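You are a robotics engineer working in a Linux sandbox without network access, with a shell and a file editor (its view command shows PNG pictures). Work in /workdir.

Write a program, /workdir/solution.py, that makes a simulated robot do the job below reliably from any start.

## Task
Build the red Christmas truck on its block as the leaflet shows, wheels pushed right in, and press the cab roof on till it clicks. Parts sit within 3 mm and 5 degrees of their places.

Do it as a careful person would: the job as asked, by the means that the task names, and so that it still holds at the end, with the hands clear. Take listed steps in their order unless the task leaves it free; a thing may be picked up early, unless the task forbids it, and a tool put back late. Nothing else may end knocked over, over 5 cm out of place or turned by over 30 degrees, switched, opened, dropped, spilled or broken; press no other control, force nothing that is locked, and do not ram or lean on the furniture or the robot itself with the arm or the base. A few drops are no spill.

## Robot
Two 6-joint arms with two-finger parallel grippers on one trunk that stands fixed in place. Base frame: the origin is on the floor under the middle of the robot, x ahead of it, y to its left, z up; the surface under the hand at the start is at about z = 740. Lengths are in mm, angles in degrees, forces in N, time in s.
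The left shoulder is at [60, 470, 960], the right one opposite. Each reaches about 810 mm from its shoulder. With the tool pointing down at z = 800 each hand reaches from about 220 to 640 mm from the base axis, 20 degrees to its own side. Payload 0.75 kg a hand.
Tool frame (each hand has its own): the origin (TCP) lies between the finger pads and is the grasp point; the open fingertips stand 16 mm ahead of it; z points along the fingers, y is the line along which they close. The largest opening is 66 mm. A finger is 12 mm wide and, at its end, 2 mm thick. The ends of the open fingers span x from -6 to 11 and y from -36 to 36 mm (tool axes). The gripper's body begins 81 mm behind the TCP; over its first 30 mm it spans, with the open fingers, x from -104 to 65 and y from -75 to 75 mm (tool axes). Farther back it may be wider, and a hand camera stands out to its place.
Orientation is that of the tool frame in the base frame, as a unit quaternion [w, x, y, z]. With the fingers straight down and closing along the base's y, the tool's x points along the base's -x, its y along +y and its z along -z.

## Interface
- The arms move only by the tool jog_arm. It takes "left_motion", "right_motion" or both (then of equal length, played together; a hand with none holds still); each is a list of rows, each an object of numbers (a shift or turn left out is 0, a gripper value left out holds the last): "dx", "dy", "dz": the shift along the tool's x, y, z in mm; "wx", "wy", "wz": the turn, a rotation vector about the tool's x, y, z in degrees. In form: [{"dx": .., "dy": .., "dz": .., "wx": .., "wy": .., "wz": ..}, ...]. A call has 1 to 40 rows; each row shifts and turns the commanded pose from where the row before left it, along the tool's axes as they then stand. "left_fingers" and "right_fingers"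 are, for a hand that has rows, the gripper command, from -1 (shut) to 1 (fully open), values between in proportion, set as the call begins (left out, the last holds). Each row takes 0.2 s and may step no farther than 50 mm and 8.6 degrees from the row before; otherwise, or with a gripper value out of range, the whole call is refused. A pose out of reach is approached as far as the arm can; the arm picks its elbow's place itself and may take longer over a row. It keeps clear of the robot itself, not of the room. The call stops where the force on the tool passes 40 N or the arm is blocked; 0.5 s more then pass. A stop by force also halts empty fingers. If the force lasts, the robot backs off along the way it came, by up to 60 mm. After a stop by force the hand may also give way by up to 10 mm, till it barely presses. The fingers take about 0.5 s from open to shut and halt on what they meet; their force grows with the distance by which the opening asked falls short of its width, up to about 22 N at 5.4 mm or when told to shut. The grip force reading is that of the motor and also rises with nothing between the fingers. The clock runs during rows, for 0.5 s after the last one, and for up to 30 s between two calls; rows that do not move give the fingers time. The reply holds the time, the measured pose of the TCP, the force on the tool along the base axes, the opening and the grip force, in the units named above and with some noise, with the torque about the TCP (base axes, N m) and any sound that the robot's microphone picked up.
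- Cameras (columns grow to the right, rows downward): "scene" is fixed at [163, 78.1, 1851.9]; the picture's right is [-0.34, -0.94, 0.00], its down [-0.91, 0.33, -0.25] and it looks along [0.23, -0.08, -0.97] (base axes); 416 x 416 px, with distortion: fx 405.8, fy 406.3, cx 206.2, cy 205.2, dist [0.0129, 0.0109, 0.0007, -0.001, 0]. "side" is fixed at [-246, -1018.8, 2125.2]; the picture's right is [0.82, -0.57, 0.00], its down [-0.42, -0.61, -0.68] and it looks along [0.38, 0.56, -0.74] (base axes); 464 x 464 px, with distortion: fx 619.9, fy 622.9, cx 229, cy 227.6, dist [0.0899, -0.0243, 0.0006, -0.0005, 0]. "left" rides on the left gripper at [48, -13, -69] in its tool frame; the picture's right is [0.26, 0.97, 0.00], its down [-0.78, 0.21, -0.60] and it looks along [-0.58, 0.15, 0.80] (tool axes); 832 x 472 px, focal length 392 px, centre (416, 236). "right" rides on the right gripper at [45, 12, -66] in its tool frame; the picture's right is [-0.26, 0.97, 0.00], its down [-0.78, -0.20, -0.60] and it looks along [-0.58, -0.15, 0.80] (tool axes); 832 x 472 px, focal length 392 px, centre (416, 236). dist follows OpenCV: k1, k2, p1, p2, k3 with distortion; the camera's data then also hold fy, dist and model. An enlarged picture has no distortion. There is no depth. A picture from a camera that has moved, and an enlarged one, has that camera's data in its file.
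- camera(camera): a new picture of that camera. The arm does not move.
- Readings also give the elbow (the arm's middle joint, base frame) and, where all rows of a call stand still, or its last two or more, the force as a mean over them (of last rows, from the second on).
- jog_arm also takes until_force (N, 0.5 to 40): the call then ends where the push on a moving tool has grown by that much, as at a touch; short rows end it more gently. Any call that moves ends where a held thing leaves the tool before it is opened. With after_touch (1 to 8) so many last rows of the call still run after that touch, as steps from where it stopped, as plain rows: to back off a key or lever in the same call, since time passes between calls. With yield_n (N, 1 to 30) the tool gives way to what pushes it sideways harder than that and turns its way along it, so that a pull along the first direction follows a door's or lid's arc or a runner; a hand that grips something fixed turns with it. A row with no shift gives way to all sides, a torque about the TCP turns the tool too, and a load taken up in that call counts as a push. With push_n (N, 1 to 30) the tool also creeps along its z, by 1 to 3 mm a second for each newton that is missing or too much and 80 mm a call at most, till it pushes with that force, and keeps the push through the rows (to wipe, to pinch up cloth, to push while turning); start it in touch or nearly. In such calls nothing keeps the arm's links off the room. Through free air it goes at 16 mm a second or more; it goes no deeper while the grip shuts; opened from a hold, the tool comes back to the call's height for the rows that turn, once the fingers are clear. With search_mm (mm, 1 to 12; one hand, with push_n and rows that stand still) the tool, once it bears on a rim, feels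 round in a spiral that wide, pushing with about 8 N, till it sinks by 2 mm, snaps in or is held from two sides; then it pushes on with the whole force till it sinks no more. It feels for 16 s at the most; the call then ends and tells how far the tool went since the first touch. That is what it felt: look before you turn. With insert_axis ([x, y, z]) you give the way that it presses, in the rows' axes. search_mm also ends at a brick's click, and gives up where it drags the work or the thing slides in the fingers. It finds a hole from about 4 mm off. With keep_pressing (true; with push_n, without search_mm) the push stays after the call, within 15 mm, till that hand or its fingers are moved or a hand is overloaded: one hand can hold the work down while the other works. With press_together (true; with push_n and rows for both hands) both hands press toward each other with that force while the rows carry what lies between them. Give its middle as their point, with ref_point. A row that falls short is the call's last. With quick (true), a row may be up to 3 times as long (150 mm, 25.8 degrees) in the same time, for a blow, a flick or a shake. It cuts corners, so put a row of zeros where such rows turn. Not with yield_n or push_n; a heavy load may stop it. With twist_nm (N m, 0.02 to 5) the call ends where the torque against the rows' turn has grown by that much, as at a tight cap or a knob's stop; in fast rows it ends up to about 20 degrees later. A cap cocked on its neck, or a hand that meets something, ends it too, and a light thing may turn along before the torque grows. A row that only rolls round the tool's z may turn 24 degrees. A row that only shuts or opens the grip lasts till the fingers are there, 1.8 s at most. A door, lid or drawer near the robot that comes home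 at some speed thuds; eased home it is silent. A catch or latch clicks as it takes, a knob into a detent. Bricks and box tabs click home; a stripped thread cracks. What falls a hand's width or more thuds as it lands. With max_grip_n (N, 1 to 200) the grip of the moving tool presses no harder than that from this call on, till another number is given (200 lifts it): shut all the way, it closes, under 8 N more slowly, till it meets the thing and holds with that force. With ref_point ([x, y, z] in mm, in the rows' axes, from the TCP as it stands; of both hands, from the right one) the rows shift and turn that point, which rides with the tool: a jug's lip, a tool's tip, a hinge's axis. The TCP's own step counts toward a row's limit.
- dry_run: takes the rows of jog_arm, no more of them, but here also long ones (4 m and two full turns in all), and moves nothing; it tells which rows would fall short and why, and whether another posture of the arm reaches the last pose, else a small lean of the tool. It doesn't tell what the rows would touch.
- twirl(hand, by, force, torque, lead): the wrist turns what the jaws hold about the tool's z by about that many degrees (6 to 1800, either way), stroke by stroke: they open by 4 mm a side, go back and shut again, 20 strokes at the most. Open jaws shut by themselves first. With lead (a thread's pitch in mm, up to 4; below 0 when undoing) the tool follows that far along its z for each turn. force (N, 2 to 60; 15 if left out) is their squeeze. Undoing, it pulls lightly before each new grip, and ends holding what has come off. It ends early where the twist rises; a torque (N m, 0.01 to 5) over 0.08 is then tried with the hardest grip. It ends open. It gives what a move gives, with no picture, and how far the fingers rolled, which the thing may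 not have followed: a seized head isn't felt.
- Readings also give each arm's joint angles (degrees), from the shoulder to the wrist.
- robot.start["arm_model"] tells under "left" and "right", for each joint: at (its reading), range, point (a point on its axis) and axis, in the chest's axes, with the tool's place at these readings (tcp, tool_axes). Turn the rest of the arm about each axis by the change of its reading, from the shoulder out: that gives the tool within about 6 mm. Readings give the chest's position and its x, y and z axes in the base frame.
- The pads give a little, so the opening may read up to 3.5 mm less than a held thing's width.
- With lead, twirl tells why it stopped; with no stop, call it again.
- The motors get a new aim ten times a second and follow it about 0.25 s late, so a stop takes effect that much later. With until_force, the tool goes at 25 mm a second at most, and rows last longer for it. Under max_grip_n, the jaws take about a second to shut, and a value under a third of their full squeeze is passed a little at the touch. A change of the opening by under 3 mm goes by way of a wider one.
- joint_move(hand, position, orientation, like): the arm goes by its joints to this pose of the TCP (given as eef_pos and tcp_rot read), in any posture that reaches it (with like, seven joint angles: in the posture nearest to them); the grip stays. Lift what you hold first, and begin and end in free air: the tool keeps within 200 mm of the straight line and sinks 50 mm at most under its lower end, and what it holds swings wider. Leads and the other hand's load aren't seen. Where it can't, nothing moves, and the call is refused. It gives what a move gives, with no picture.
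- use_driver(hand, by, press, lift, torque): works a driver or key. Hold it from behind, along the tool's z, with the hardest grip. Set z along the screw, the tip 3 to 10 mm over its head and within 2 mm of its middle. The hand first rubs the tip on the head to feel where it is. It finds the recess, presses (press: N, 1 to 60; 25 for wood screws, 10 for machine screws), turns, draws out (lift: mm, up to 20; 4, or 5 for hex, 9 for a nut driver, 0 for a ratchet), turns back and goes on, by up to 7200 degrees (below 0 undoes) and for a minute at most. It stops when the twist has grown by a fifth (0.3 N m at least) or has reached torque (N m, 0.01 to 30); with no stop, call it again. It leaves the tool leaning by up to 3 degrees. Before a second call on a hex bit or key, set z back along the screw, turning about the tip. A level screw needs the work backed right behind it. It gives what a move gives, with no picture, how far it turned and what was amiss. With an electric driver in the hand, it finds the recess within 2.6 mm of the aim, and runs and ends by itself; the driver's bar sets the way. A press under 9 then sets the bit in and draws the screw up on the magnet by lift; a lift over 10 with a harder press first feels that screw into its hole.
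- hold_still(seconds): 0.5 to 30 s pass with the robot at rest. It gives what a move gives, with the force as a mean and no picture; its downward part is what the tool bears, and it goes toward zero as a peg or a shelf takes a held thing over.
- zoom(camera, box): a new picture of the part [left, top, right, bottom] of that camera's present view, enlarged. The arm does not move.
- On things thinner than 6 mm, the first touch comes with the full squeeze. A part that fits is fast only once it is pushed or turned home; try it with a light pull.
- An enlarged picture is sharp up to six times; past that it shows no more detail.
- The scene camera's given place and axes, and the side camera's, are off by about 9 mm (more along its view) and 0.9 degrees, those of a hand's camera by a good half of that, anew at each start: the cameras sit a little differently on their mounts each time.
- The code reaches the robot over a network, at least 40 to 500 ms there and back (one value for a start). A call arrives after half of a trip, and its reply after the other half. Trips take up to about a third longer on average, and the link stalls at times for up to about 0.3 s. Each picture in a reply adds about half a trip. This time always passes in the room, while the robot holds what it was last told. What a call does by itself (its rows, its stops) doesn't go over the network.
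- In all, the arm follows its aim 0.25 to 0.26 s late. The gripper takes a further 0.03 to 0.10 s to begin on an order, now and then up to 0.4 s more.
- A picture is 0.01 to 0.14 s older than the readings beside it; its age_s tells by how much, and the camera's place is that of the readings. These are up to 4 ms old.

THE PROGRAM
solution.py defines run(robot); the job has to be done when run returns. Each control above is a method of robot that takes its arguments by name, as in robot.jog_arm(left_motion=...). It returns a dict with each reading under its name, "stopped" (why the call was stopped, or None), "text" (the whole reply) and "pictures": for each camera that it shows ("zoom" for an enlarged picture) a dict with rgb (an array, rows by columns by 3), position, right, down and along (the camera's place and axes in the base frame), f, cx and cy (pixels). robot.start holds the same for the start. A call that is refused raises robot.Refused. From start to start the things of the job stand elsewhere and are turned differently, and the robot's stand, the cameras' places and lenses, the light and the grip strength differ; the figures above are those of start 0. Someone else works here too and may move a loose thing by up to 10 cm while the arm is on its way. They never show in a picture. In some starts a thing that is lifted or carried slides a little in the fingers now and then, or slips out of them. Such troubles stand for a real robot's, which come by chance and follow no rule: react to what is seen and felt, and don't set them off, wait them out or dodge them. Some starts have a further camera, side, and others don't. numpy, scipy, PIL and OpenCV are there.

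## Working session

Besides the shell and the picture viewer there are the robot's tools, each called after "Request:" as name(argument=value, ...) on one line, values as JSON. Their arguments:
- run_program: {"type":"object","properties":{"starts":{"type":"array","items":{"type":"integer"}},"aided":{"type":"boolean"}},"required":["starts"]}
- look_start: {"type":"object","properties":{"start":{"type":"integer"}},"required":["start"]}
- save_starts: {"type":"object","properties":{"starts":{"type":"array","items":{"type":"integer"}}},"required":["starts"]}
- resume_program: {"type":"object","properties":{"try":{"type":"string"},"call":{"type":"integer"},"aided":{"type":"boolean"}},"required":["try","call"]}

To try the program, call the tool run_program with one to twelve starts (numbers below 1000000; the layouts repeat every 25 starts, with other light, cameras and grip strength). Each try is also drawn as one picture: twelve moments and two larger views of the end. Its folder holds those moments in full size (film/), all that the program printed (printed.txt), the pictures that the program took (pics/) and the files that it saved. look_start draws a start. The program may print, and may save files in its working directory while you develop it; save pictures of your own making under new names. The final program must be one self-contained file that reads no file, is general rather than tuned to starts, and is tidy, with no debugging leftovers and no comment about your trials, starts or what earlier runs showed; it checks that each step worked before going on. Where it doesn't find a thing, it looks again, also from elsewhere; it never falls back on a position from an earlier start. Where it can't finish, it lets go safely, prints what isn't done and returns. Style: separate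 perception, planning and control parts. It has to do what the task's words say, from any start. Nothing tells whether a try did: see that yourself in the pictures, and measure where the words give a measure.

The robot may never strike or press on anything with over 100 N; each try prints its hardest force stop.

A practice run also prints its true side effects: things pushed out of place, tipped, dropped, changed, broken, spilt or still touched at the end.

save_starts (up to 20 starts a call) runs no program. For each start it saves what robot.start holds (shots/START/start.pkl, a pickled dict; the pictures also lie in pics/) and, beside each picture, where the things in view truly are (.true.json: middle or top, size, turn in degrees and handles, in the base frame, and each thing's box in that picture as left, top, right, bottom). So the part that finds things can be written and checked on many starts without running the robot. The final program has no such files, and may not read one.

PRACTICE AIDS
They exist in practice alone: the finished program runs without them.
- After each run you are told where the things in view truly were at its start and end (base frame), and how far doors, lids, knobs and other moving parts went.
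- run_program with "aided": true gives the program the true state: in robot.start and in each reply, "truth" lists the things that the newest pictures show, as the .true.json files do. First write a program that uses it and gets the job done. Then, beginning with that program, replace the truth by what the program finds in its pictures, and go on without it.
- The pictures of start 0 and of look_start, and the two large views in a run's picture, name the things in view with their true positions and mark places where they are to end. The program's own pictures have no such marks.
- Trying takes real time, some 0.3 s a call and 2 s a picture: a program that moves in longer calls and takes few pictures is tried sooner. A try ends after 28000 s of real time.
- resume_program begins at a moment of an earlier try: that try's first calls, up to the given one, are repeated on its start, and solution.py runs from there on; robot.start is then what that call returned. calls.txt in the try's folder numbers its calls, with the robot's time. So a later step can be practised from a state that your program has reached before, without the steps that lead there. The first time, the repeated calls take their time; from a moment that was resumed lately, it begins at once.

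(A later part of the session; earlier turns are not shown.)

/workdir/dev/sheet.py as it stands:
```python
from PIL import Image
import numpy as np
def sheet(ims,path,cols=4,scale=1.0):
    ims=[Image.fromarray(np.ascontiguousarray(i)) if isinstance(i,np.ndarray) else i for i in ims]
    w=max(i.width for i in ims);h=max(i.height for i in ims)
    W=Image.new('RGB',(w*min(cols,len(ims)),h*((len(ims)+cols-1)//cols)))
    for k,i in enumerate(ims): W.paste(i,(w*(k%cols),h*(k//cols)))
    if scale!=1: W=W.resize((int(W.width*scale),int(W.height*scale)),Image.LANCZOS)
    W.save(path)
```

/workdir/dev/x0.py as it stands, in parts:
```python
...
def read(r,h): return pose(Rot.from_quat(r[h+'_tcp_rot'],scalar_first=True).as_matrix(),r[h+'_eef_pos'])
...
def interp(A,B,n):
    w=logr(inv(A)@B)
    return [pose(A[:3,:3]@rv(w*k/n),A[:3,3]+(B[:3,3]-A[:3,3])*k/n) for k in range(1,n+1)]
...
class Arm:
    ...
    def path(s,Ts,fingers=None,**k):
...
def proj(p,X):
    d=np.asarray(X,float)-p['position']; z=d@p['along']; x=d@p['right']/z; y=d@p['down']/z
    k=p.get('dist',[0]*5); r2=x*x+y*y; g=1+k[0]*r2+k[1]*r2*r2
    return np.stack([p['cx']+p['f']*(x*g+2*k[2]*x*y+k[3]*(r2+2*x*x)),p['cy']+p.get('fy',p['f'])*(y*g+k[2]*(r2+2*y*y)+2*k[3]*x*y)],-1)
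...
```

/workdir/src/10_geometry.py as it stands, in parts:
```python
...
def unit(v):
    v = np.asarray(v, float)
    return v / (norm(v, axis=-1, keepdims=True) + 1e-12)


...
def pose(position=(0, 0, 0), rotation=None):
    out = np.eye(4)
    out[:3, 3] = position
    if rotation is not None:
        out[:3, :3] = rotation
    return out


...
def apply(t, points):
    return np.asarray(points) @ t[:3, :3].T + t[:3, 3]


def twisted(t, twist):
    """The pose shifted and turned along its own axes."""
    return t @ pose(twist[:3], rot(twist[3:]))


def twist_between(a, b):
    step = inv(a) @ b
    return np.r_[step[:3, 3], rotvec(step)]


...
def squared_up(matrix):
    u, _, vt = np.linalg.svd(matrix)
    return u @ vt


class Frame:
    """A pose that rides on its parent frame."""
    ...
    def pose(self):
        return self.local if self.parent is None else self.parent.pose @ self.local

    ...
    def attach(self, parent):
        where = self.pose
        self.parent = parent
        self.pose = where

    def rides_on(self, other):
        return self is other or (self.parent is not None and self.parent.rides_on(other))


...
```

View /tmp/a.png

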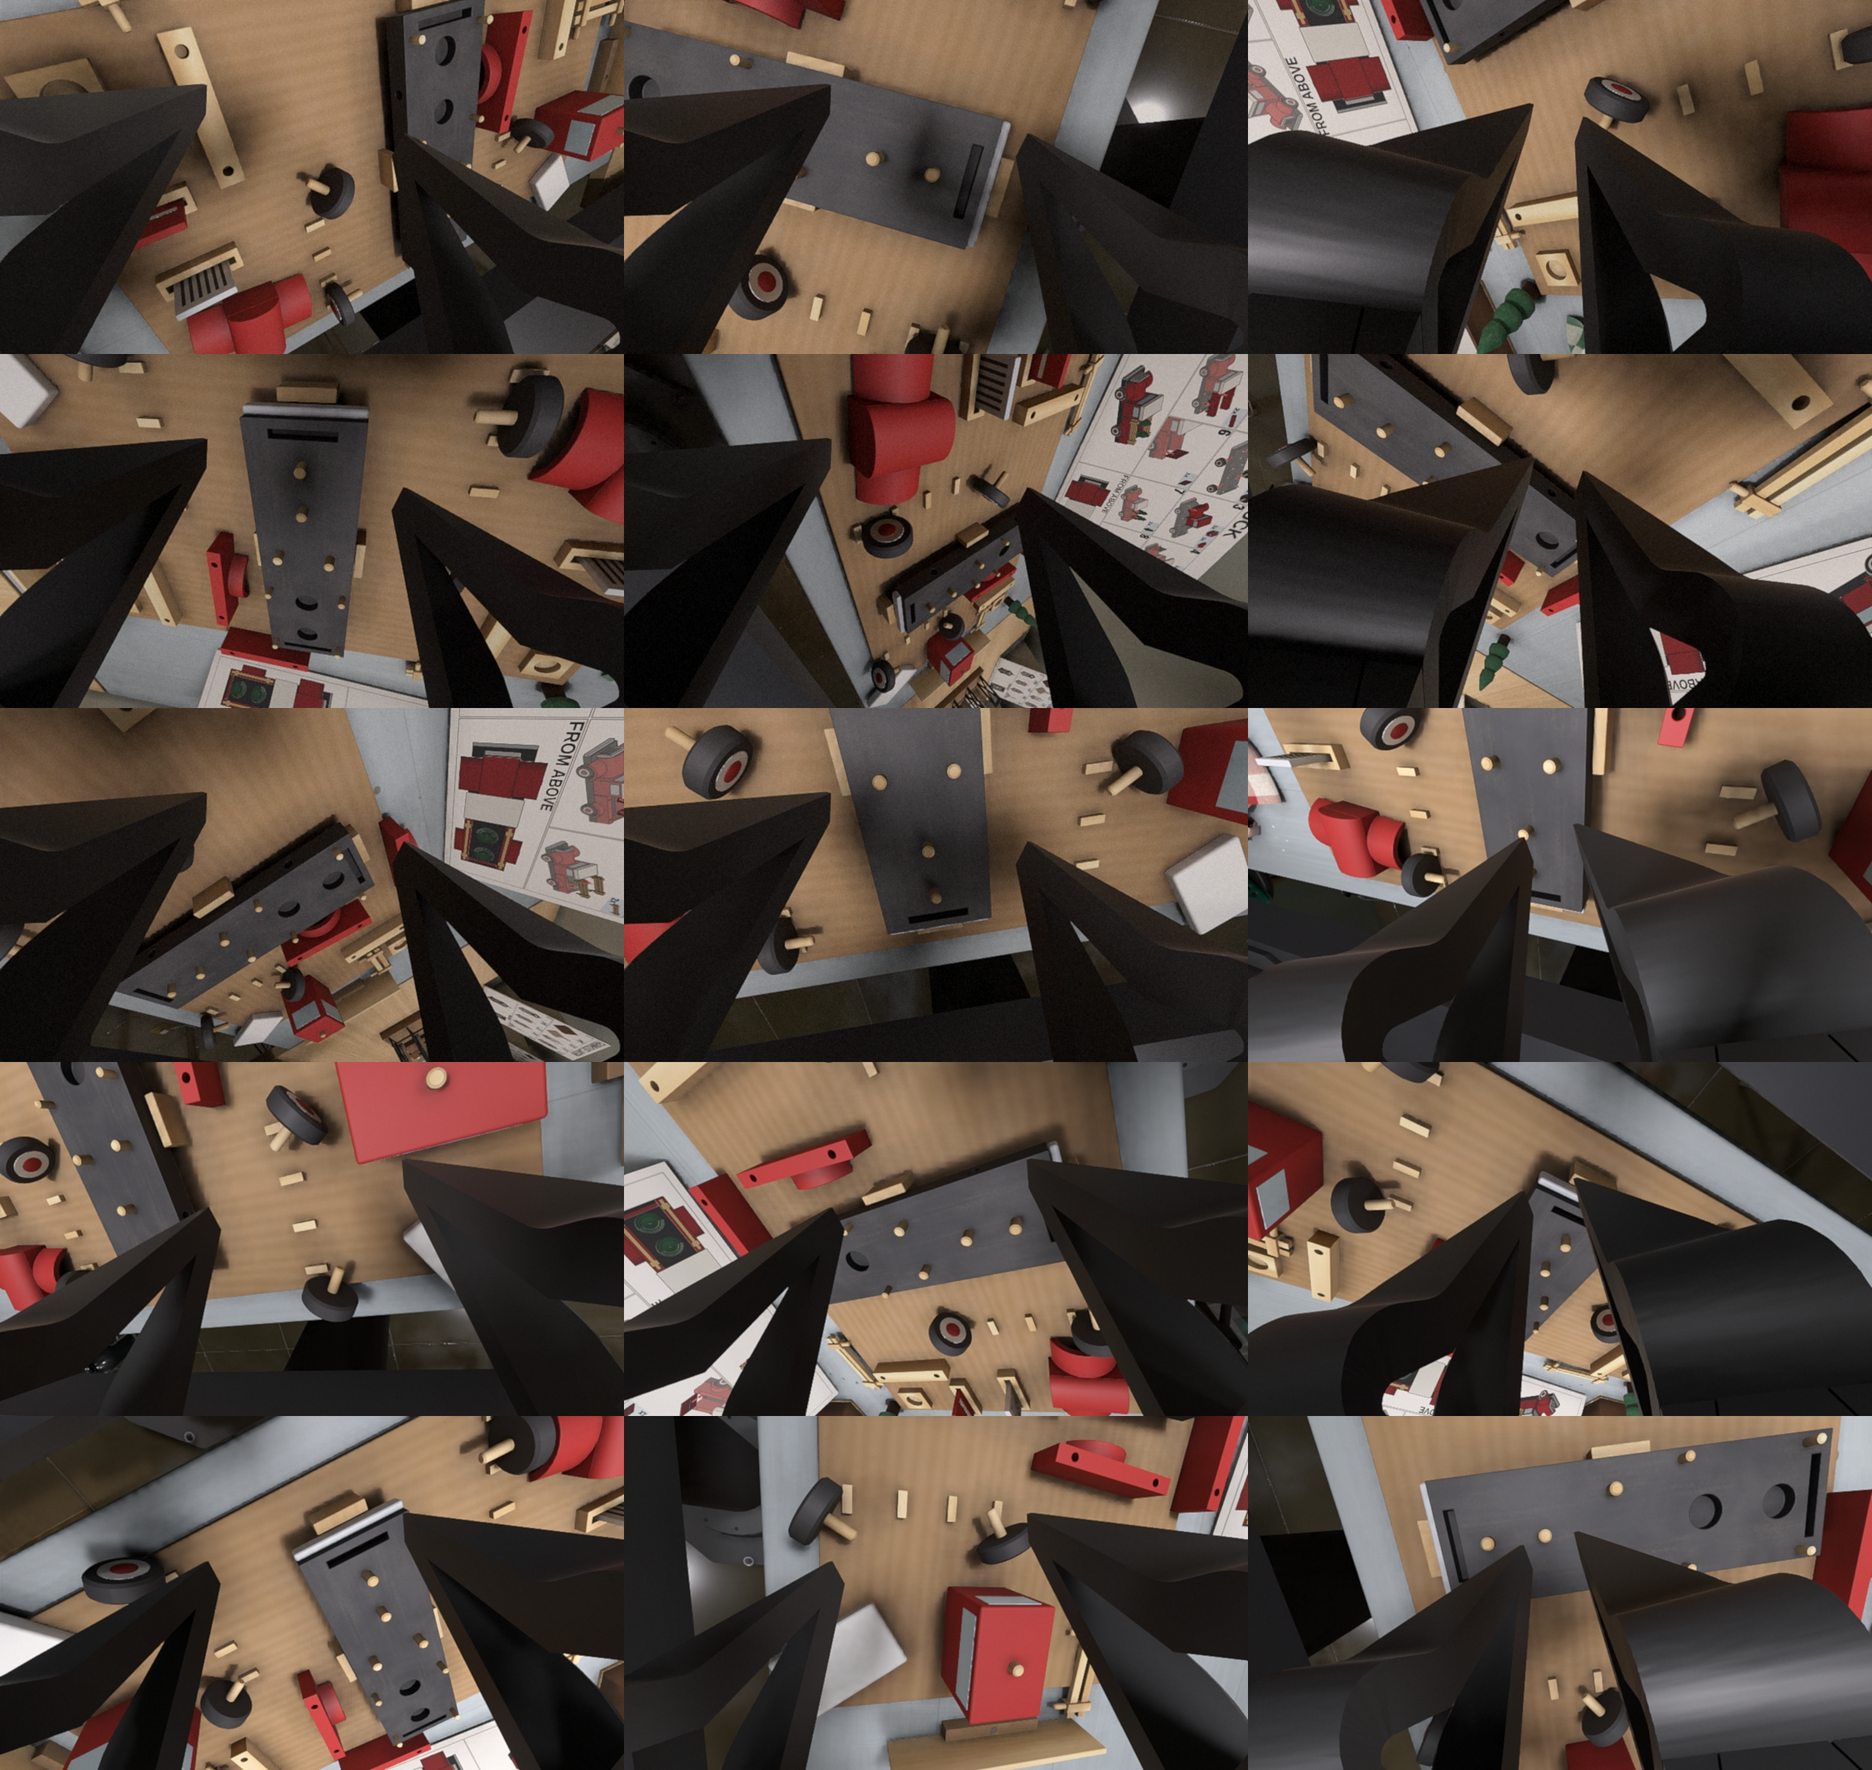

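View /tmp/b.png

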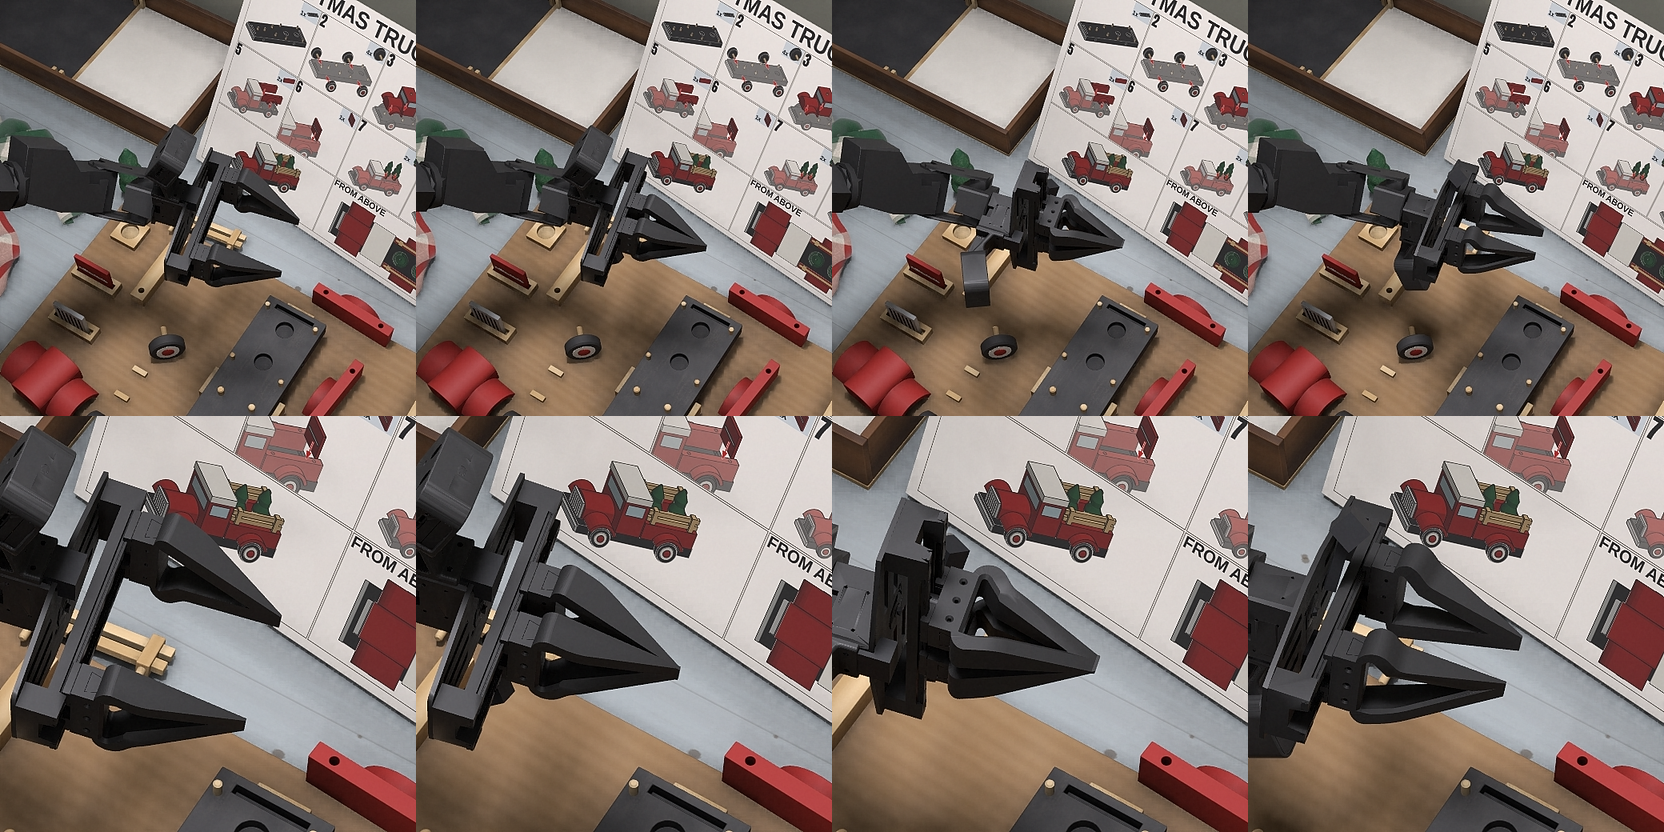

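```bash
cd /workdir && python3 - <<'E'
import sys; sys.path.insert(0,'dev')
from sheet import *; import pickle,x0,cv2
ims=[]
for name,n in (('truck hood',8),('bed side',4),('stake rail',4),('little fir tree',4)):
  c=[]
  for s in (3,10):
    D=pickle.load(open(f'runs/006_start{s}/d.pkl','rb'))
    for t in D['start']['truth']:
        if t['name']!=name: continue
        for h,T,r,p in D['views']:
            d=(t['centre']-p['position'])@p['along']; u=x0.proj(p,t['centre'])
            if d>50 and 50<u[1]<430 and ((u[1]<130 and 80<u[0]<750) or (abs(u[0]-416)<90 and r[h+'_grip_width']>60)):
                w=392*75/d
                M=np.array([[180/w,0,180-u[0]*180/w],[0,180/w,180-u[1]*180/w]])
                c.append((d,(255*(cv2.warpAffine(p['rgb'],M,(360,360),flags=cv2.INTER_CUBIC)[::-1,::-1]/255)**.8).astype('uint8')))
  c.sort(key=lambda e:e[0]); ims+=[e[1] for e in c[:n]]
sheet(ims,'/tmp/a.png',5)
E
```

```text
(no output)
```

View /tmp/a.png

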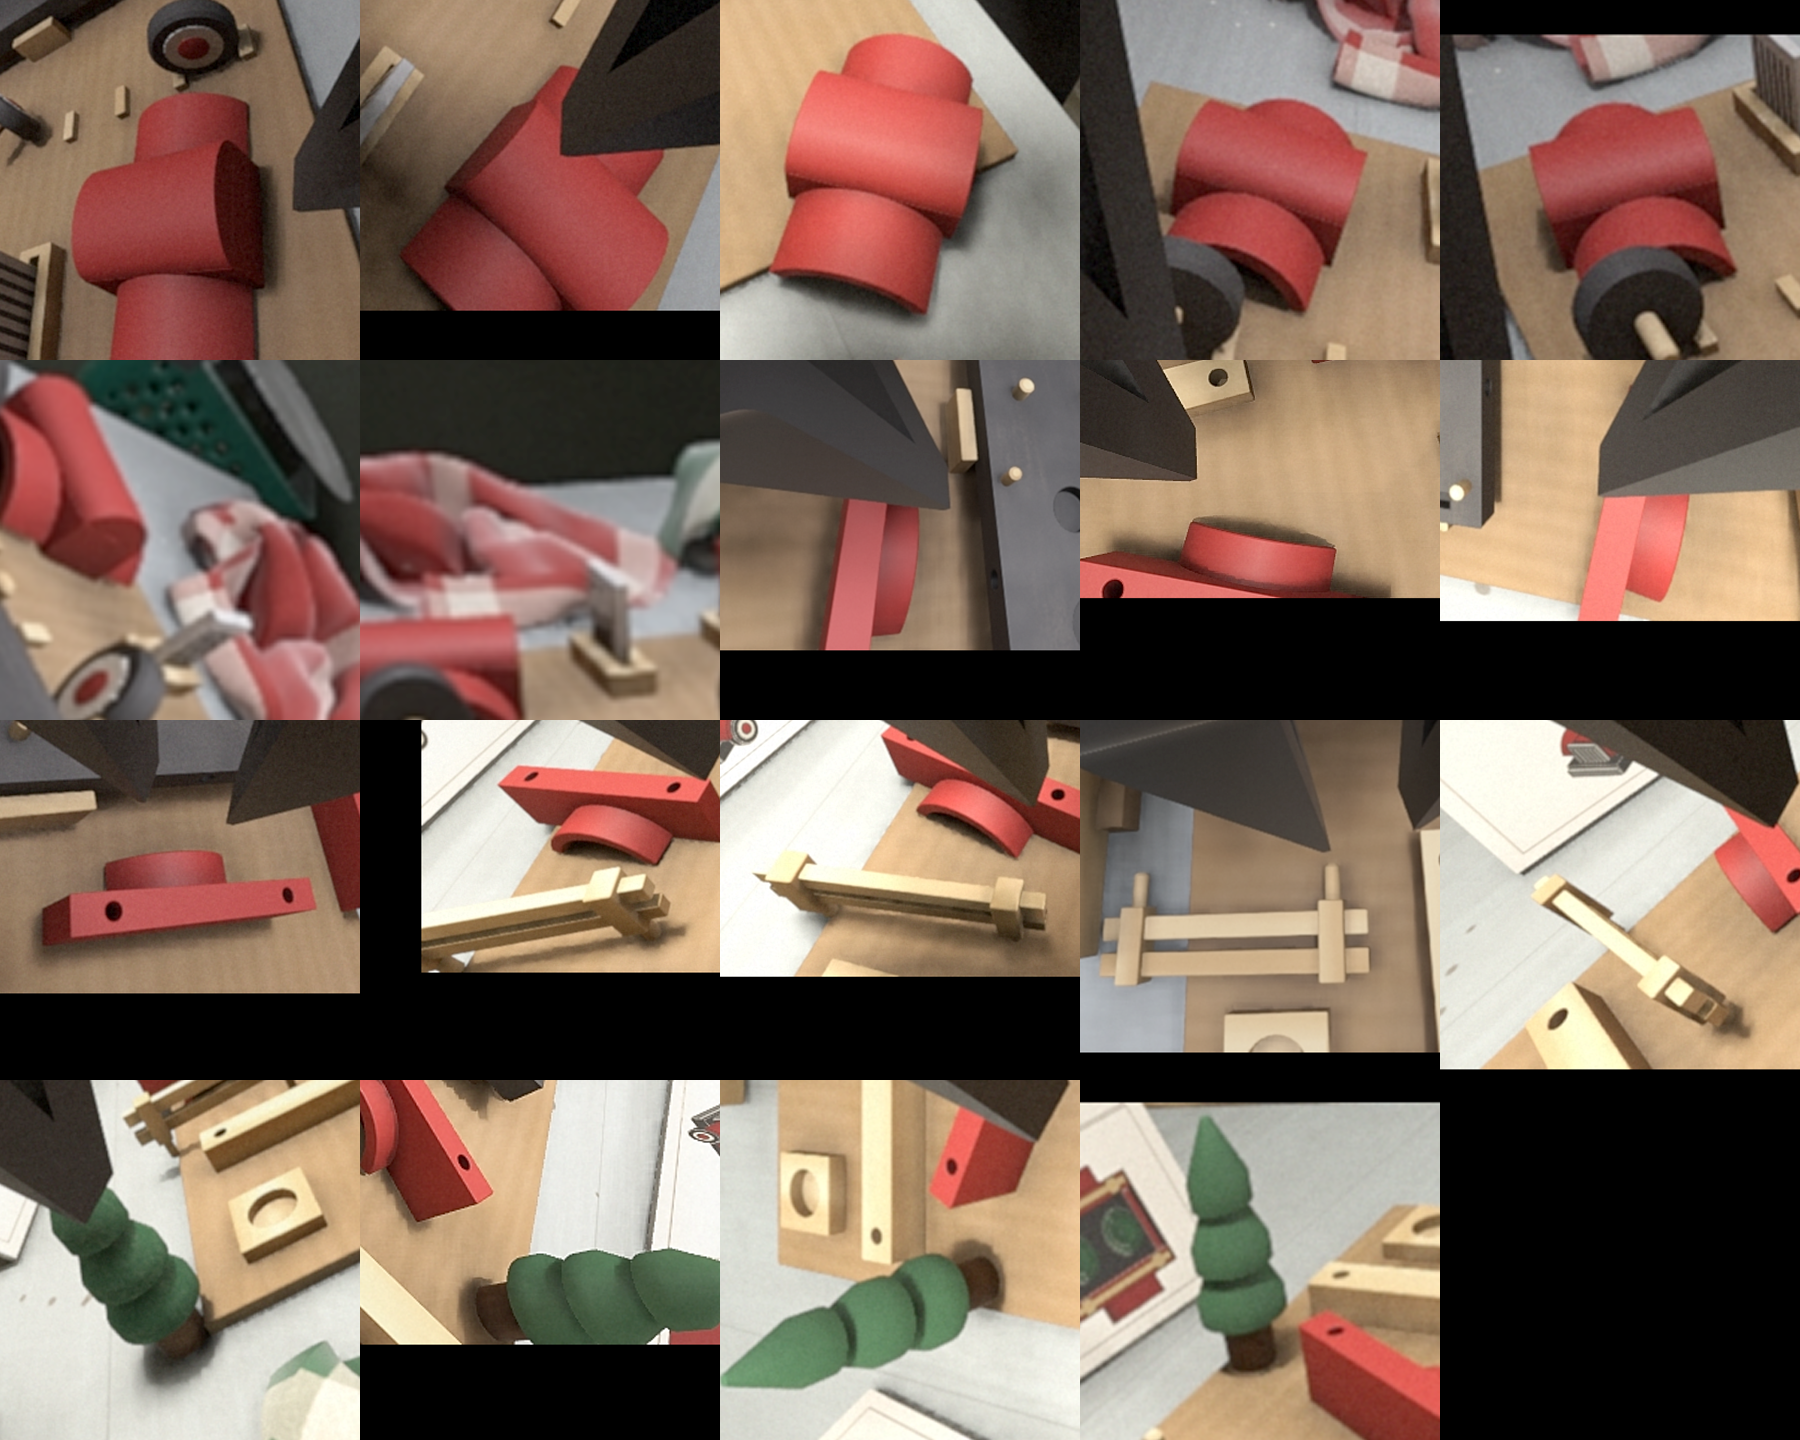

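```bash
cd /workdir && cat > src/20_solids.py <<'E'


# ======================================================================================
# Shapes
# ======================================================================================

(UNKNOWN, ROBOT, TABLE, BOARD, WOOD, SLATE, TYRE, HOLE, RED, GREEN, BARK, WHITE, GLASS,
 SHADE) = range(14)
COLOURS = np.array([(125, 125, 125), (35, 35, 37), (135, 146, 156), (160, 122, 84),
                    (208, 172, 120), (74, 73, 77), (58, 58, 60), (22, 18, 17), (176, 52, 52),
                    (50, 98, 62), (92, 56, 36), (205, 203, 203), (160, 180, 190),
                    (85, 50, 22)], np.float32)
EDGE_STEP = 2.0


class Solid:
    """A convex piece: the hull of some corners. A mark is a thin one, painted on a face."""

    def __init__(self, corners, material, face=None):
        hull = ConvexHull(corners)
        self.corners = hull.points[hull.vertices]
        self.material = material
        self.is_mark = face is not None
        _, first = np.unique(np.round(hull.equations, 4) + 0.0, axis=0, return_index=True)
        self.planes = hull.equations[first]
        self.triangles = hull.points[hull.simplices]
        self.triangle_normals = hull.equations[:, :3]
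        self.edges = []
        for i, k in zip(*np.nonzero(hull.neighbors > np.arange(len(hull.neighbors))[:, None])):
            n1, n2 = hull.equations[[i, hull.neighbors[i, k]], :3]
            if n1 @ n2 > 0.99999 or (self.is_mark and max(n1 @ face, n2 @ face) < 0.999):
                continue
            a, b = hull.points[np.delete(hull.simplices[i], k)]
            self.edges.append((a, b, face, face, True) if self.is_mark
                              else (a, b, n1, n2, n1 @ n2 < 0.6))

    def distance(self, points):
        """Signed distance; beside an edge it comes out too small."""
        return (points @ self.planes[:, :3].T + self.planes[:, 3]).max(-1)


def box(centre, size, material, face=None, bevel=0.0):
    signs = np.array(list(itertools.product((-1, 1), repeat=3)))
    half = np.array(size) / 2
    cuts = bevel * (1 - np.eye(3)) if bevel else [0]
    return Solid(np.vstack([centre + signs * (half - cut) for cut in cuts]), material, face)


def lathe(foot, axis, profile, material, face=None, sides=20):
    """A turned piece; the profile lists (height, radius) along the axis."""
    a = np.arange(sides) * 2 * np.pi / sides
    u = np.roll(np.abs(axis), 1)
    ring = np.outer(np.cos(a), u) + np.outer(np.sin(a), np.cross(axis, u))
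    return Solid(np.vstack([foot + axis * h + ring * r for h, r in profile]), material, face)


def spot(centre, face, radius, material=HOLE, height=0.05):
    return lathe(centre, face, [(-0.05, radius), (height, radius)], material, face)


def patch(centre, face, size, material=HOLE):
    return box(centre, np.array(size) + 0.1 * np.abs(face), material, face)


class Shape:
    """A union of solids, with points sampled along its edges and over its surface."""

    def __init__(self, solids):
        self.solids = solids
        self.bulk = [solid for solid in solids if not solid.is_mark]
        self.lows = np.array([solid.corners.min(0) for solid in solids])
        self.highs = np.array([solid.corners.max(0) for solid in solids])
        self.low, self.high = self.lows.min(0), self.highs.max(0)
        self.middle = (self.low + self.high) / 2
        self.radius = norm(self.high - self.low) / 2
        self.corners = np.vstack([solid.corners for solid in self.bulk])
        self._edges = None
        self._skins = {}

    def distance(self, points, but=None):
        out = np.full(len(points), np.inf)
        for solid in self.bulk:
            if solid is not but:
                out = np.minimum(out, solid.distance(points))
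        return out

    @property
    def edges(self):
        """Rows of point, tangent, the normals of the two faces, sharpness and length."""
        if self._edges is None:
            self._edges = np.vstack([self._open_edges(solid) for solid in self.solids])
        return self._edges

    def _open_edges(self, solid):
        rows = []
        for a, b, n1, n2, sharp in solid.edges:
            length = norm(b - a)
            count = max(1, round(length / EDGE_STEP + 0.13))
            points = a + np.outer((np.arange(count) + 0.5) / count, b - a)
            rest = np.concatenate([(b - a) / length, n1, n2, (sharp, length / count)])
            rows.append(np.hstack([points, np.tile(rest, (count, 1))]))
        rows = np.vstack(rows)
        if solid.is_mark:
            return rows
        point, n1, n2 = rows[:, :3], rows[:, 6:9].copy(), rows[:, 9:12].copy()
        keep = self.distance(point, solid) > -0.1
        for own, other, columns in ((n1, n2, slice(6, 9)), (n2, n1, slice(9, 12))):
            inward = unit(own * np.sum(own * other, 1, keepdims=True) - other)
            buried = self.distance(point + 0.1 * own + 0.3 * inward, solid) < 0
            crease = self.distance(point + 0.3 * own + 0.6 * other, solid) < 0
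            keep &= ~buried | crease
            rows[buried, columns] = other[buried]
        return rows[keep]

    def skin(self, step):
        """Points about a step apart on the surface, with their normals and materials."""
        if step not in self._skins:
            random, rows = np.random.default_rng(0), []
            for solid in self.bulk:
                a, b, c = solid.triangles.transpose(1, 0, 2)
                area = norm(np.cross(b - a, c - a), axis=1) / 2
                pick = random.choice(len(area), int(5 * area.sum() / step ** 2) + 1,
                                     p=area / area.sum())
                points = np.einsum("nk,nkd->nd", random.dirichlet(np.ones(3), len(pick)),
                                   solid.triangles[pick])
                normals = solid.triangle_normals[pick]
                bare = self.distance(points + 0.2 * normals, solid) > 0
                rows.append(np.c_[points, normals, np.full(len(pick), solid.material)][bare])
            rows = np.vstack(rows)
            cells = np.floor((rows[:, :3] + 0.71 * step * rows[:, 3:6]) / step).astype(int)
            rows = rows[np.unique(cells @ (1, 1000, 1000000), return_index=True)[1]]
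            for solid in self.solids:
                if solid.is_mark:
                    rows[solid.distance(rows[:, :3]) < 0.01, 6] = solid.material
            self._skins[step] = rows[:, :3], rows[:, 3:6], rows[:, 6].astype(int)
        return self._skins[step]

    def cast(self, origin, rays):
        """For each ray from the origin: how far it runs, and the material and normal met."""
        depth = np.full(len(rays), np.inf)
        material, normal = np.zeros(len(rays), int), np.zeros((len(rays), 3))
        slope = 1 / np.where(np.abs(rays) < 1e-9, 1e-9, rays)
        near, far = 0, np.inf
        for k in range(3):
            a = np.outer(self.lows[:, k] - origin[k], slope[:, k])
            b = np.outer(self.highs[:, k] - origin[k], slope[:, k])
            near, far = np.maximum(near, np.minimum(a, b)), np.minimum(far, np.maximum(a, b))
        for solid, entry, crossing in zip(self.solids, near, near <= far):
            which = np.flatnonzero(crossing & (entry < depth))
            if not len(which):
                continue
            rate = rays[which] @ solid.planes[:, :3].T
            rate[rate == 0] = 1e-12
            reach = -(solid.planes[:, :3] @ origin + solid.planes[:, 3]) / rate
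            entering = np.where(rate < 0, reach, -np.inf)
            face = entering.argmax(1)
            enter = entering[np.arange(len(which)), face]
            leave = np.where(rate > 0, reach, np.inf).min(1)
            hit = (enter > 0) & (enter <= leave) & (enter < depth[which])
            which = which[hit]
            depth[which], material[which] = enter[hit], solid.material
            normal[which] = solid.planes[face[hit], :3]
        return depth, material, normal


class Body(Frame):
    def __init__(self, name, shape, local=None, parent=None):
        super().__init__(local, parent)
        self.name = name
        self.shape = shape

    @property
    def middle(self):
        return apply(self.pose, self.shape.middle)


def cast(bodies, origin, rays):
    """Depth, material, normal and index of the body that each unit ray meets first."""
    depth = np.full(len(rays), 1e4)
    material, normal = np.zeros(len(rays), int), np.tile(Z, (len(rays), 1))
    owner = np.full(len(rays), -1)
    for index, body in enumerate(bodies):
        where = body.pose
        offset = apply(where, body.shape.middle) - origin
        outside = offset @ offset - body.shape.radius ** 2
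        which = np.flatnonzero(rays @ offset > (np.sqrt(outside) if outside > 0 else -np.inf))
        if len(which):
            d, m, n = body.shape.cast(apply(inv(where), origin), rays[which] @ where[:3, :3])
            hit = d < depth[which]
            which = which[hit]
            depth[which], material[which], owner[which] = d[hit], m[hit], index
            normal[which] = n[hit] @ where[:3, :3].T
    return depth, material, normal, owner
E
cat > src/25_kit.py <<'E'


# The kit. All poses are given in the frame of the board: its origin is the middle of the
# board's top, x runs from the truck's nose to its tail. A part's own origin is the middle of the
# face with which it sits on the truck, and its axes are those of the truck.

def board_shape(length=350, width=610, thick=9, chock=(6, 20, 5), chock_y=135, cup=(40, 40, 8),
                cup_at=(130, 265), cup_r=12.5, bar=(110, 18, 14), bar_at=(100, 195), bar_r=4,
                fence=(40, 6, 22), fence_at=(-142, 136, 46), rack=(20, 68, 12), slot=(8, 56, 0)):
    solids = [box((0, 0, -thick / 2), (length, width, thick), BOARD),
              box((0, 0, 8), (200, 60, 16), SHADE)]
    for side in (1, -1):
        solids += [box((x, side * chock_y, chock[2] / 2), chock, WOOD) for x in (-155, -115, -75, -35)]
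        solids += [box((cup_at[0], side * cup_at[1], cup[2] / 2), cup, WOOD),
                   box((bar_at[0], side * bar_at[1], bar[2] / 2), bar, WOOD),
                   box((0, side * fence_at[2], fence[2] / 2), fence, WOOD)]
        solids += [spot((bar_at[0] + x, side * bar_at[1], bar[2]), Z, bar_r, SHADE) for x in (-42, 42)]
    solids += [box((x, 0, fence[2] / 2), (fence[1], fence[0], fence[2]), WOOD) for x in fence_at[:2]]
    for x, y in ((-25, 245), (45, 260)):
        solids += [box((x, y, rack[2] / 2), rack, WOOD), patch((x, y, rack[2]), Z, slot, SHADE)]
    return Shape(solids)


def peg(x, y, z, radius, height):
    return lathe((x, y, z), Z, [(0, radius), (height - 1, radius), (height, radius - 1)], WOOD,
                 sides=16)


def chassis_shape(size=(264, 84, 20), bumper_at=(-135, 0, -8), bumper=(6, 84, 8), big=(4, 12), small=(3, 10),
                  hood=(-100, -64), cab=(-17, 22), bed=(30, 114, 35), tree=(46.5, 99, 12), axle=(-82, 72, -10, 4.5),
                  front=(-122, 7, 47.5), rear=(123, 7, 55)):
    solids = [box((0, 0, -size[2] / 2), size, SLATE), box(bumper_at, bumper, WHITE, bevel=1.2),
              patch((front[0], 0, 0), Z, (*front[1:], 0)), patch((rear[0], 0, 0), Z, (*rear[1:], 0))]
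    solids += [peg(x, 0, 0, *big) for x in hood]
    solids += [spot((x, 0, 0), Z, tree[2], TYRE) for x in tree[:2]]
    for side in (1, -1):
        solids += [peg(cab[0], side * cab[1], 0, *big)]
        solids += [peg(x, side * bed[2], 0, *small) for x in bed[:2]]
        solids += [spot((x, side * size[1] / 2, axle[2]), side * Y, axle[3]) for x in axle[:2]]
    return Shape(solids)


def wheel_shape(r=23, w=14, c=(2.5, 2), axle=(4, 22), hub=(15, 8), hub_h=(0.5, 1.0)):
    return Shape([lathe((0, 0, 0), -Y, [(0, r - c[1]), (c[0], r), (w - c[0], r), (w, r - c[1])], TYRE, sides=32),
                  lathe((0, 0, 0), Y, [(0, axle[0]), (axle[1] - 1, axle[0]), (axle[1], axle[0] - 1)], WOOD, sides=16),
                  spot((0, -w, 0), -Y, hub[0], WHITE, hub_h[0]), spot((0, -w, 0), -Y, hub[1], RED, hub_h[1])])


def fender(near, far, outer=33, inner=28, drop=10, end=65):
    a = np.linspace(-end, end, 11) * RAD
    return [Solid([(r * np.sin(b), y, r * np.cos(b) - drop) for b in pair for y in (near, far)
                   for r in (inner, outer)], RED) for pair in zip(a, a[1:])]


def hood_shape(length=70, half=28, wall=24, top=38, out=58, arch=(33, 28, 10, 65)):
    a = np.linspace(0, np.pi, 19)
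    section = [(half, 0), (-half, 0), *zip(half * np.cos(a), wall + (top - wall) * np.sin(a))]
    return Shape([Solid([(x, y, z) for x in (-length / 2, length / 2) for y, z in section], RED)]
                 + fender(half, out, *arch) + fender(-half, -out, *arch))


def cab_shape(size=(56, 84, 70), bevel=1.2, knob=(4, 10), pane=(52, 22, 70, 40), pane_x=0):
    return Shape([box((0, 0, size[2] / 2), size, RED, bevel=bevel), peg(0, 0, size[2], *knob),
                  patch((-size[0] / 2, 0, pane[0]), -X, (0, pane[2], pane[1]), GLASS)]
                 + [patch((pane_x, side * size[1] / 2, pane[0]), side * Y, (pane[3], 0, pane[1]), GLASS)
                    for side in (1, -1)])


def roof_shape(size=(58, 88, 14), bevel=1.8):
    return Shape([box((0, 0, size[2] / 2), size, WHITE, bevel=bevel)])


def grille_shape(size=(6, 46, 44), pitch=7, bar=(26, 3, 28)):
    return Shape([box((0, 0, size[2] / 2), size, WHITE)]
                 + [patch((-size[0] / 2, pitch * (k - 2.5), bar[0]), -X, (0, *bar[1:]), TYRE) for k in range(6)])


def tailgate_shape(size=(6, 54, 44), bar=(24, 44, 3)):
    return Shape([box((0, 0, size[2] / 2), size, RED), patch((-size[0] / 2, 0, bar[0]), -X, (0, *bar[1:]), WHITE)])


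def bed_side_shape(size=(116, 14, 34), out=23, arch=(33, 28, 10, 65), hole=(42, 3.6)):
    return Shape([box((0, 0, size[2] / 2), size, RED)] + fender(-size[1] / 2, -out, *arch)
                 + [spot((x, 0, size[2]), Z, hole[1]) for x in (-hole[0], hole[0])])


def rail_shape(post=(10, 12, 32), at=42, pin=(3, 12), slat=(112, 6, 10), heights=(9, 25)):
    solids = [box((0, 0, z), slat, WOOD) for z in heights]
    for x in (-at, at):
        solids += [box((x, 0, post[2] / 2), post, WOOD),
                   lathe((x, 0, 0), -Z, [(0, pin[0]), (pin[1] - 1, pin[0]), (pin[1], pin[0] - 1)], WOOD, sides=12)]
    return Shape(solids)


def tree_shape(trunk=11, t1=(24, 19, 36, 17, 50, 9), t2=(46, 17, 58, 15, 72, 7), t3=(68, 13, 80, 11, 100, 2)):
    return Shape([lathe((0, 0, 0), Z, [(0, trunk), (t1[0], trunk)], BARK)]
                 + [lathe((0, 0, 0), Z, np.reshape(t, (3, 2)), GREEN) for t in (t1, t2, t3)])
E
cat > src/30_vision.py <<'E'


# ======================================================================================
# Perception: fitting the shapes to pictures
# ======================================================================================

OPPONENT = np.array([(0.25, 0.35, 0.15), (1.6, -1.6, 0), (0, 1.5, -1.5)], np.float32)


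def tone(rgb):
    """Log brightness and two log colour ratios; their differences ignore exposure and cast."""
    return np.log(rgb + np.float32(12)) @ OPPONENT.T


def shaded(material, normal):
    return COLOURS[material] * np.interp(normal[:, 2], (-1, 0, 0.7, 1), (0.4, 0.62, 0.93, 1))[:, None]


def sample(image, pixels, mode=cv2.INTER_LINEAR):
    """The image's values at a 2-d array of pixels."""
    return cv2.remap(image, np.asarray(pixels, np.float32), None, mode,
                     borderMode=cv2.BORDER_REPLICATE)


def camera_pose(picture):
    axes = np.stack([picture["right"], picture["down"], picture["along"]], 1)
    return pose(picture["position"], squared_up(axes))


class View:
    """A picture without distortion, and the frame of the camera that took it."""

    def __init__(self, picture, camera):
        self.camera = camera
        self.rgb = picture["rgb"]
        self.focal = np.array([picture["f"], picture.get("fy", picture["f"])])
        self.centre = np.array([picture["cx"], picture["cy"]]) - 0.5
        self.size = np.array(self.rgb.shape[1::-1])

    def project(self, points):
        seen = apply(inv(self.camera.pose), points)
        depth = np.maximum(seen[..., 2], 1e-3)
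        return self.centre + self.focal * seen[..., :2] / depth[..., None], depth

    def rays(self, pixels):
        flat = (pixels - self.centre) / self.focal
        return unit(np.c_[flat, np.ones(len(flat))]) @ self.camera.pose[:3, :3].T

    def inside(self, pixels, margin=3):
        return np.all((pixels > margin) & (pixels < self.size - 1 - margin), -1)

    def tones(self, blur, shrink=1):
        image = self.rgb
        if shrink > 1:
            image = cv2.resize(image, None, fx=1 / shrink, fy=1 / shrink,
                               interpolation=cv2.INTER_AREA)
        return tone(cv2.GaussianBlur(image.astype(np.float32), (0, 0), blur / shrink))


class Outline:
    """The edge points of one body that a view should show, and the contrast due at each."""

    def __init__(self, view, body, scenery, most, spacing=3.0):
        self.view, self.body = view, body
        where, eye = body.pose, view.camera.pose[:3, 3]
        rows = body.shape.edges
        sight = unit(apply(inv(where), eye) - rows[:, :3])
        f1, f2 = np.sum(sight * rows[:, 6:9], 1), np.sum(sight * rows[:, 9:12], 1)
        rows = rows[(f1 * f2 < 0) | ((rows[:, 12] > 0) & (np.minimum(f1, f2) > 0.08))]
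        pixels, depth = view.project(apply(where, rows[:, :3]))
        rows = rows[view.inside(pixels) & (depth > 15)]
        self.points, self.tangents = rows[:, :3], rows[:, 3:6]
        self.update()
        run = np.cumsum(np.minimum(rows[:, 13] * self.stretch, 3 * spacing))
        if len(run):
            self.keep(np.diff(run // max(spacing, run[-1] / most), prepend=0) > 0)
        count = len(self.points)
        side = 2.0 * self.normals
        depth, material, normal, owner = (
            value.reshape((3, count) + value.shape[1:]) for value in cast(scenery, eye, view.rays(
                np.vstack([self.pixels, self.pixels - side, self.pixels + side]))))
        distance = norm(apply(where, self.points) - eye, axis=1)
        self.sides = [tone(shaded(material[k], normal[k])) for k in (1, 2)]
        self.contrast = self.sides[1] - self.sides[0]
        self.materials = material[1:].T
        alike = ((material[1] == material[2]) & (np.sum(normal[1] * normal[2], 1) > 0.8)
                 & (np.abs(depth[1] - depth[2]) < 6))
        shown = (depth[0] > distance - 1.5) & ~alike
        if body.shape.solids[0].material != ROBOT:
            shown &= np.all(material != ROBOT, 0)
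        self.contrast, self.materials = self.contrast[shown], self.materials[shown]
        self.sides = [side[shown] for side in self.sides]
        self.keep(shown)

    def __len__(self):
        return len(self.points)

    def keep(self, which):
        self.points, self.tangents = self.points[which], self.tangents[which]
        self.update()

    def update(self):
        where = self.body.pose
        self.pixels, self.depth = self.view.project(apply(where, self.points))
        along = self.view.project(apply(where, self.points + 0.1 * self.tangents))[0] - self.pixels
        self.stretch = 10 * norm(along, axis=1)
        self.normals = unit(along[:, ::-1] * (1, -1))

    def jacobian(self, frames):
        """How each pixel moves with a twist of each frame: points x 2 x 6 frames."""
        camera = self.view.camera.pose
        points = apply(self.body.pose, self.points)
        flat = (self.pixels - self.view.centre) / self.view.focal
        by_world = (camera[:3, :2].T - flat[:, :, None] * camera[:3, 2]) * (
            self.view.focal / self.depth[:, None])[:, :, None]
        out = np.zeros((len(points), 2, 6 * len(frames)))
        for k, frame in enumerate(frames):
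            sign = int(self.body.rides_on(frame)) - int(self.view.camera.rides_on(frame))
            if sign:
                where = frame.pose
                by_shift = sign * by_world @ where[:3, :3]
                out[:, :, 6 * k:6 * k + 3] = by_shift
                out[:, :, 6 * k + 3:6 * k + 6] = RAD * np.cross(
                    apply(inv(where), points)[:, None], by_shift)
        return out

    def find_edges(self, reach):
        """Looks across the outline for the likeliest few edges at each point."""
        steps = np.arange(-reach - 3, reach + 4)
        along = self.normals[:, ::-1] * (1, -1)
        line = self.pixels[:, None] + steps[:, None] * self.normals[:, None]
        rgb = np.mean([sample(self.view.rgb, line + k * along[:, None]) for k in (-1.5, -0.5, 0.5, 1.5)],
                      0, dtype=np.float32)
        tones = tone(rgb)
        slope = norm(rgb[:, 2:] - rgb[:, :-2], axis=-1)
        before, here, after = slope[:, 1:-3], slope[:, 2:-2], slope[:, 3:-1]
        step = tones[:, 5:-1] - tones[:, 1:-5]
        sharp = norm(tones[:, 4:-2] - tones[:, 2:-4], axis=-1)
        wide = norm(tones[:, 6:] - tones[:, :-6], axis=-1)
        size, due = norm(step, axis=-1), norm(self.contrast, axis=1)[:, None]
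        agreement = np.sum(step * self.contrast[:, None], -1) / (size * due + 1e-6)
        trust = np.minimum(6 * due ** 2, 3) * np.all(self.materials != UNKNOWN, 1)[:, None]
        merit = (sharp ** 2 / (sharp ** 2 + (0.05 + 0.22 * due) ** 2) * np.exp(trust * (agreement - 1))
                 * np.clip(3.5 * sharp / (wide + 0.01) - 1, 0.1, 1)
                 * ((here >= before) & (here > after) & (here > 5)))
        offset = steps[3:-3] + 0.5 * (after - before) / np.maximum(2 * here - before - after, 1e-3)
        best = np.argsort(-merit, 1)[:, :3]
        self.merit = np.take_along_axis(merit, best, 1)
        offset = np.clip(np.take_along_axis(offset, best, 1), -99, 99)
        self.found = self.pixels[:, None] + offset[:, :, None] * self.normals[:, None]

    def residuals(self, width):
        """Distance to the edge found at each point, and how much it is to be believed."""
        offset = np.sum((self.found - self.pixels[:, None]) * self.normals[:, None], -1)
        weight = self.merit * np.exp(-0.5 * (offset / width) ** 2)
        total = weight.sum(1)
        return (weight * offset).sum(1) / (total + 1e-9), total / (total + 0.15)


class Fit:
    """Moves some frames until the outlines of the bodies lie on the edges in the views.

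    `free` maps each frame to its uncertainty: six deviations along its own axes, or a covariance.
    """

    def __init__(self, views, bodies, scenery, free):
        self.views, self.bodies, self.scenery = views, bodies, scenery
        self.frames = list(free)
        self.origins = [frame.local.copy() for frame in self.frames]
        self.prior = np.zeros((6 * len(free),) * 2)
        for k, spread in enumerate(free.values()):
            spread = np.asarray(spread, float)
            self.prior[6 * k:6 * k + 6, 6 * k:6 * k + 6] = (
                np.diag(spread ** 2) if spread.ndim == 1 else spread)
        self.covariance = self.prior
        self.outlines = []

    def trace(self, most):
        outlines = [Outline(view, body, self.scenery, most)
                    for view in self.views for body in self.bodies]
        self.outlines = [outline for outline in outlines if len(outline)]
        return bool(self.outlines)

    def move(self, step):
        for frame, twist in zip(self.frames, step.reshape(-1, 6)):
            frame.local = twisted(frame.local, twist)
        for outline in self.outlines:
            outline.update()

    def moved(self):
        return np.concatenate([twist_between(origin, frame.local)
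                               for origin, frame in zip(self.origins, self.frames)])

    def undo(self):
        for origin, frame in zip(self.origins, self.frames):
            frame.local = origin.copy()

    def search(self, tries=1200):
        """Coarse stage: draws poses from the uncertainty and closes in on the best."""
        if not self.trace(300):
            return self
        random = np.random.default_rng(0)
        root = np.linalg.cholesky(self.prior)
        moves = [(outline.jacobian(self.frames) @ root).astype(np.float32) for outline in self.outlines]
        spread = np.sqrt(np.median(np.concatenate([np.sum(m ** 2, (1, 2)) for m in moves])) / 2)
        width = np.clip(spread / 2.5, 2, 10)
        guesses = random.normal(size=(tries, len(root)))
        guesses[0] = 0
        metric = sum(np.einsum("nik,nil->kl", m, m) for m in moves) / sum(len(m) for m in moves)
        while True:
            shrink = 2 if width > 2.5 else 1
            tones = {view: view.tones(0.6 * width, shrink) for view in {o.view for o in self.outlines}}
            jitter = np.linalg.cholesky(np.linalg.inv(metric / (0.6 * width) ** 2 + 6 * np.eye(len(root))))
            for _ in range(3):
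                score = -0.6 * np.sum(guesses ** 2, 1)
                for outline, move in zip(self.outlines, moves):
                    pixels = outline.pixels.astype(np.float32) + (
                        guesses.astype(np.float32) @ move.reshape(-1, len(root)).T).reshape(len(guesses), -1, 2)
                    pixels = (pixels + 0.5) / shrink - 0.5
                    side = (outline.normals * width * 0.8 / shrink).astype(np.float32)
                    step = sample(tones[outline.view], pixels + side) - sample(tones[outline.view], pixels - side)
                    due = (0.7 * outline.contrast).astype(np.float32)
                    score += np.sum(2 * np.einsum("gnc,nc->gn", step, due) / (
                        np.einsum("gnc,gnc->gn", step, step) + np.sum(due ** 2, 1) + 0.03), 1)
                best = guesses[np.argsort(-score)[:12]]
                guesses = np.vstack([best, best[:4].mean(0), np.repeat(best, np.arange(26, 2, -2), 0)
                                     + random.normal(size=(180, len(root))) @ jitter.T])
            if width <= 2:
                break
            width = max(2, width / 1.8)
        self.move(root @ best[0])
        return self

    def refine(self, reaches=(6, 3), most=700):
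        """Fine stage: weighted least squares on the distances to the edges nearby."""
        stiffness = np.linalg.inv(self.prior)
        for reach in reaches:
            if not self.trace(most):
                break
            rows = []
            for outline in self.outlines:
                outline.find_edges(reach)
                rows.append(np.einsum("ni,nik->nk", outline.normals, outline.jacobian(self.frames)))
            rows = np.vstack(rows)
            for width in np.geomspace(0.6 * reach, 0.9, 6):
                error, weight = np.hstack([o.residuals(width) for o in self.outlines])
                weight = weight / (2.0 + width ** 2)
                self.covariance = np.linalg.inv(stiffness + (rows.T * weight) @ rows)
                self.move(self.covariance @ (rows.T @ (weight * error) - stiffness @ self.moved()))
        return self

    def support(self, *bodies):
        """The share of these bodies' outline that lies on edges, and the number of its points."""
        weights = [o.residuals(1.0)[1] for o in self.outlines if o.body in (bodies or self.bodies)]
        if not weights:
            return 0.0, 0
        weights = np.concatenate(weights)
        return float(weights.mean()), len(weights)
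E
cat > dev/lib.py <<'E'
import sys,glob,pickle,time,json
sys.path.insert(0,'/workdir/dev')
for _f in sorted(glob.glob('/workdir/src/*.py')): exec(compile(open(_f).read(),_f,'exec'))
from sheet import sheet
np.set_printoptions(precision=2,suppress=True,linewidth=170)
def overlay(view,outlines,k=2,crop=None,size=None):
    im=cv2.resize((255*(view.rgb/255)**.8).astype('uint8'),None,fx=k,fy=k,interpolation=cv2.INTER_CUBIC); P=[]
    for o in outlines:
        if o.view is not view: continue
        w=o.residuals(1.0)[1] if hasattr(o,'found') else np.ones(len(o))
        for p,a in zip(o.pixels,w):
            c=((p+.5)*k-.5)
            cv2.circle(im,tuple(int(round(v*16)) for v in c),int(16*(1 if size is None else 1.2)),(0,255,0) if a>.4 else (0,120,255),-1,cv2.LINE_AA,4)
        if crop is o.body: P.append(o.pixels*k)
    if crop is not None:
        P=np.vstack(P) if P else view.project(apply(crop.pose,crop.shape.corners))[0]*k
        c=(P.min(0)+P.max(0))/2; w=(P.max(0)-P.min(0)).max()/2+12*k; s=size/2/w
        im=cv2.warpAffine(im,np.array([[s,0,size/2-c[0]*s],[0,s,size/2-c[1]*s]]),(size,size),flags=cv2.INTER_LINEAR)
    return im
E
cat > /tmp/t1.py <<'E'
exec(open('/workdir/dev/lib.py').read())
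t=time.time()
table=Body('table',Shape([box((250,0,-19),(900,1300,20),TABLE)]))
board=Body('board',board_shape()); ch=Body('chassis',chassis_shape(),pose((0,0,36)))
board.shape.edges; ch.shape.edges; print(time.time()-t,len(board.shape.edges),len(ch.shape.edges))
D=pickle.load(open('runs/005_start0/d.pkl','rb')); K=pose((425,-50,749))
cam=Frame(inv(K)@camera_pose(D['scene'])); piv=Frame(); cam.attach(piv)
views=[View(p,cam) for p in D['tiles']]
t=time.time(); f=Fit(views,[board,ch],[table,board,ch],{piv:[15,15,10,.6,.6,.6]}).search(); print(time.time()-t,f.moved())
f.refine(); print(time.time()-t,f.moved(),f.support(board),f.support(ch))
vs=sorted(views,key=lambda v:-sum(len(o) for o in f.outlines if o.view is v))[:4]
sheet([overlay(v,f.outlines) for v in vs],'/tmp/a.png',2)
E
python3 /tmp/t1.py
```

```text
0.09862184524536133 5076 2624
0.33353137969970703 [-14.48  -0.06 -10.54  -0.2    0.87  -0.38]
0.45032429695129395 [-15.3   -0.14 -10.05   0.04   0.96  -0.31] (0.635298765902528, 2674) (0.7166753578424654, 995)
```

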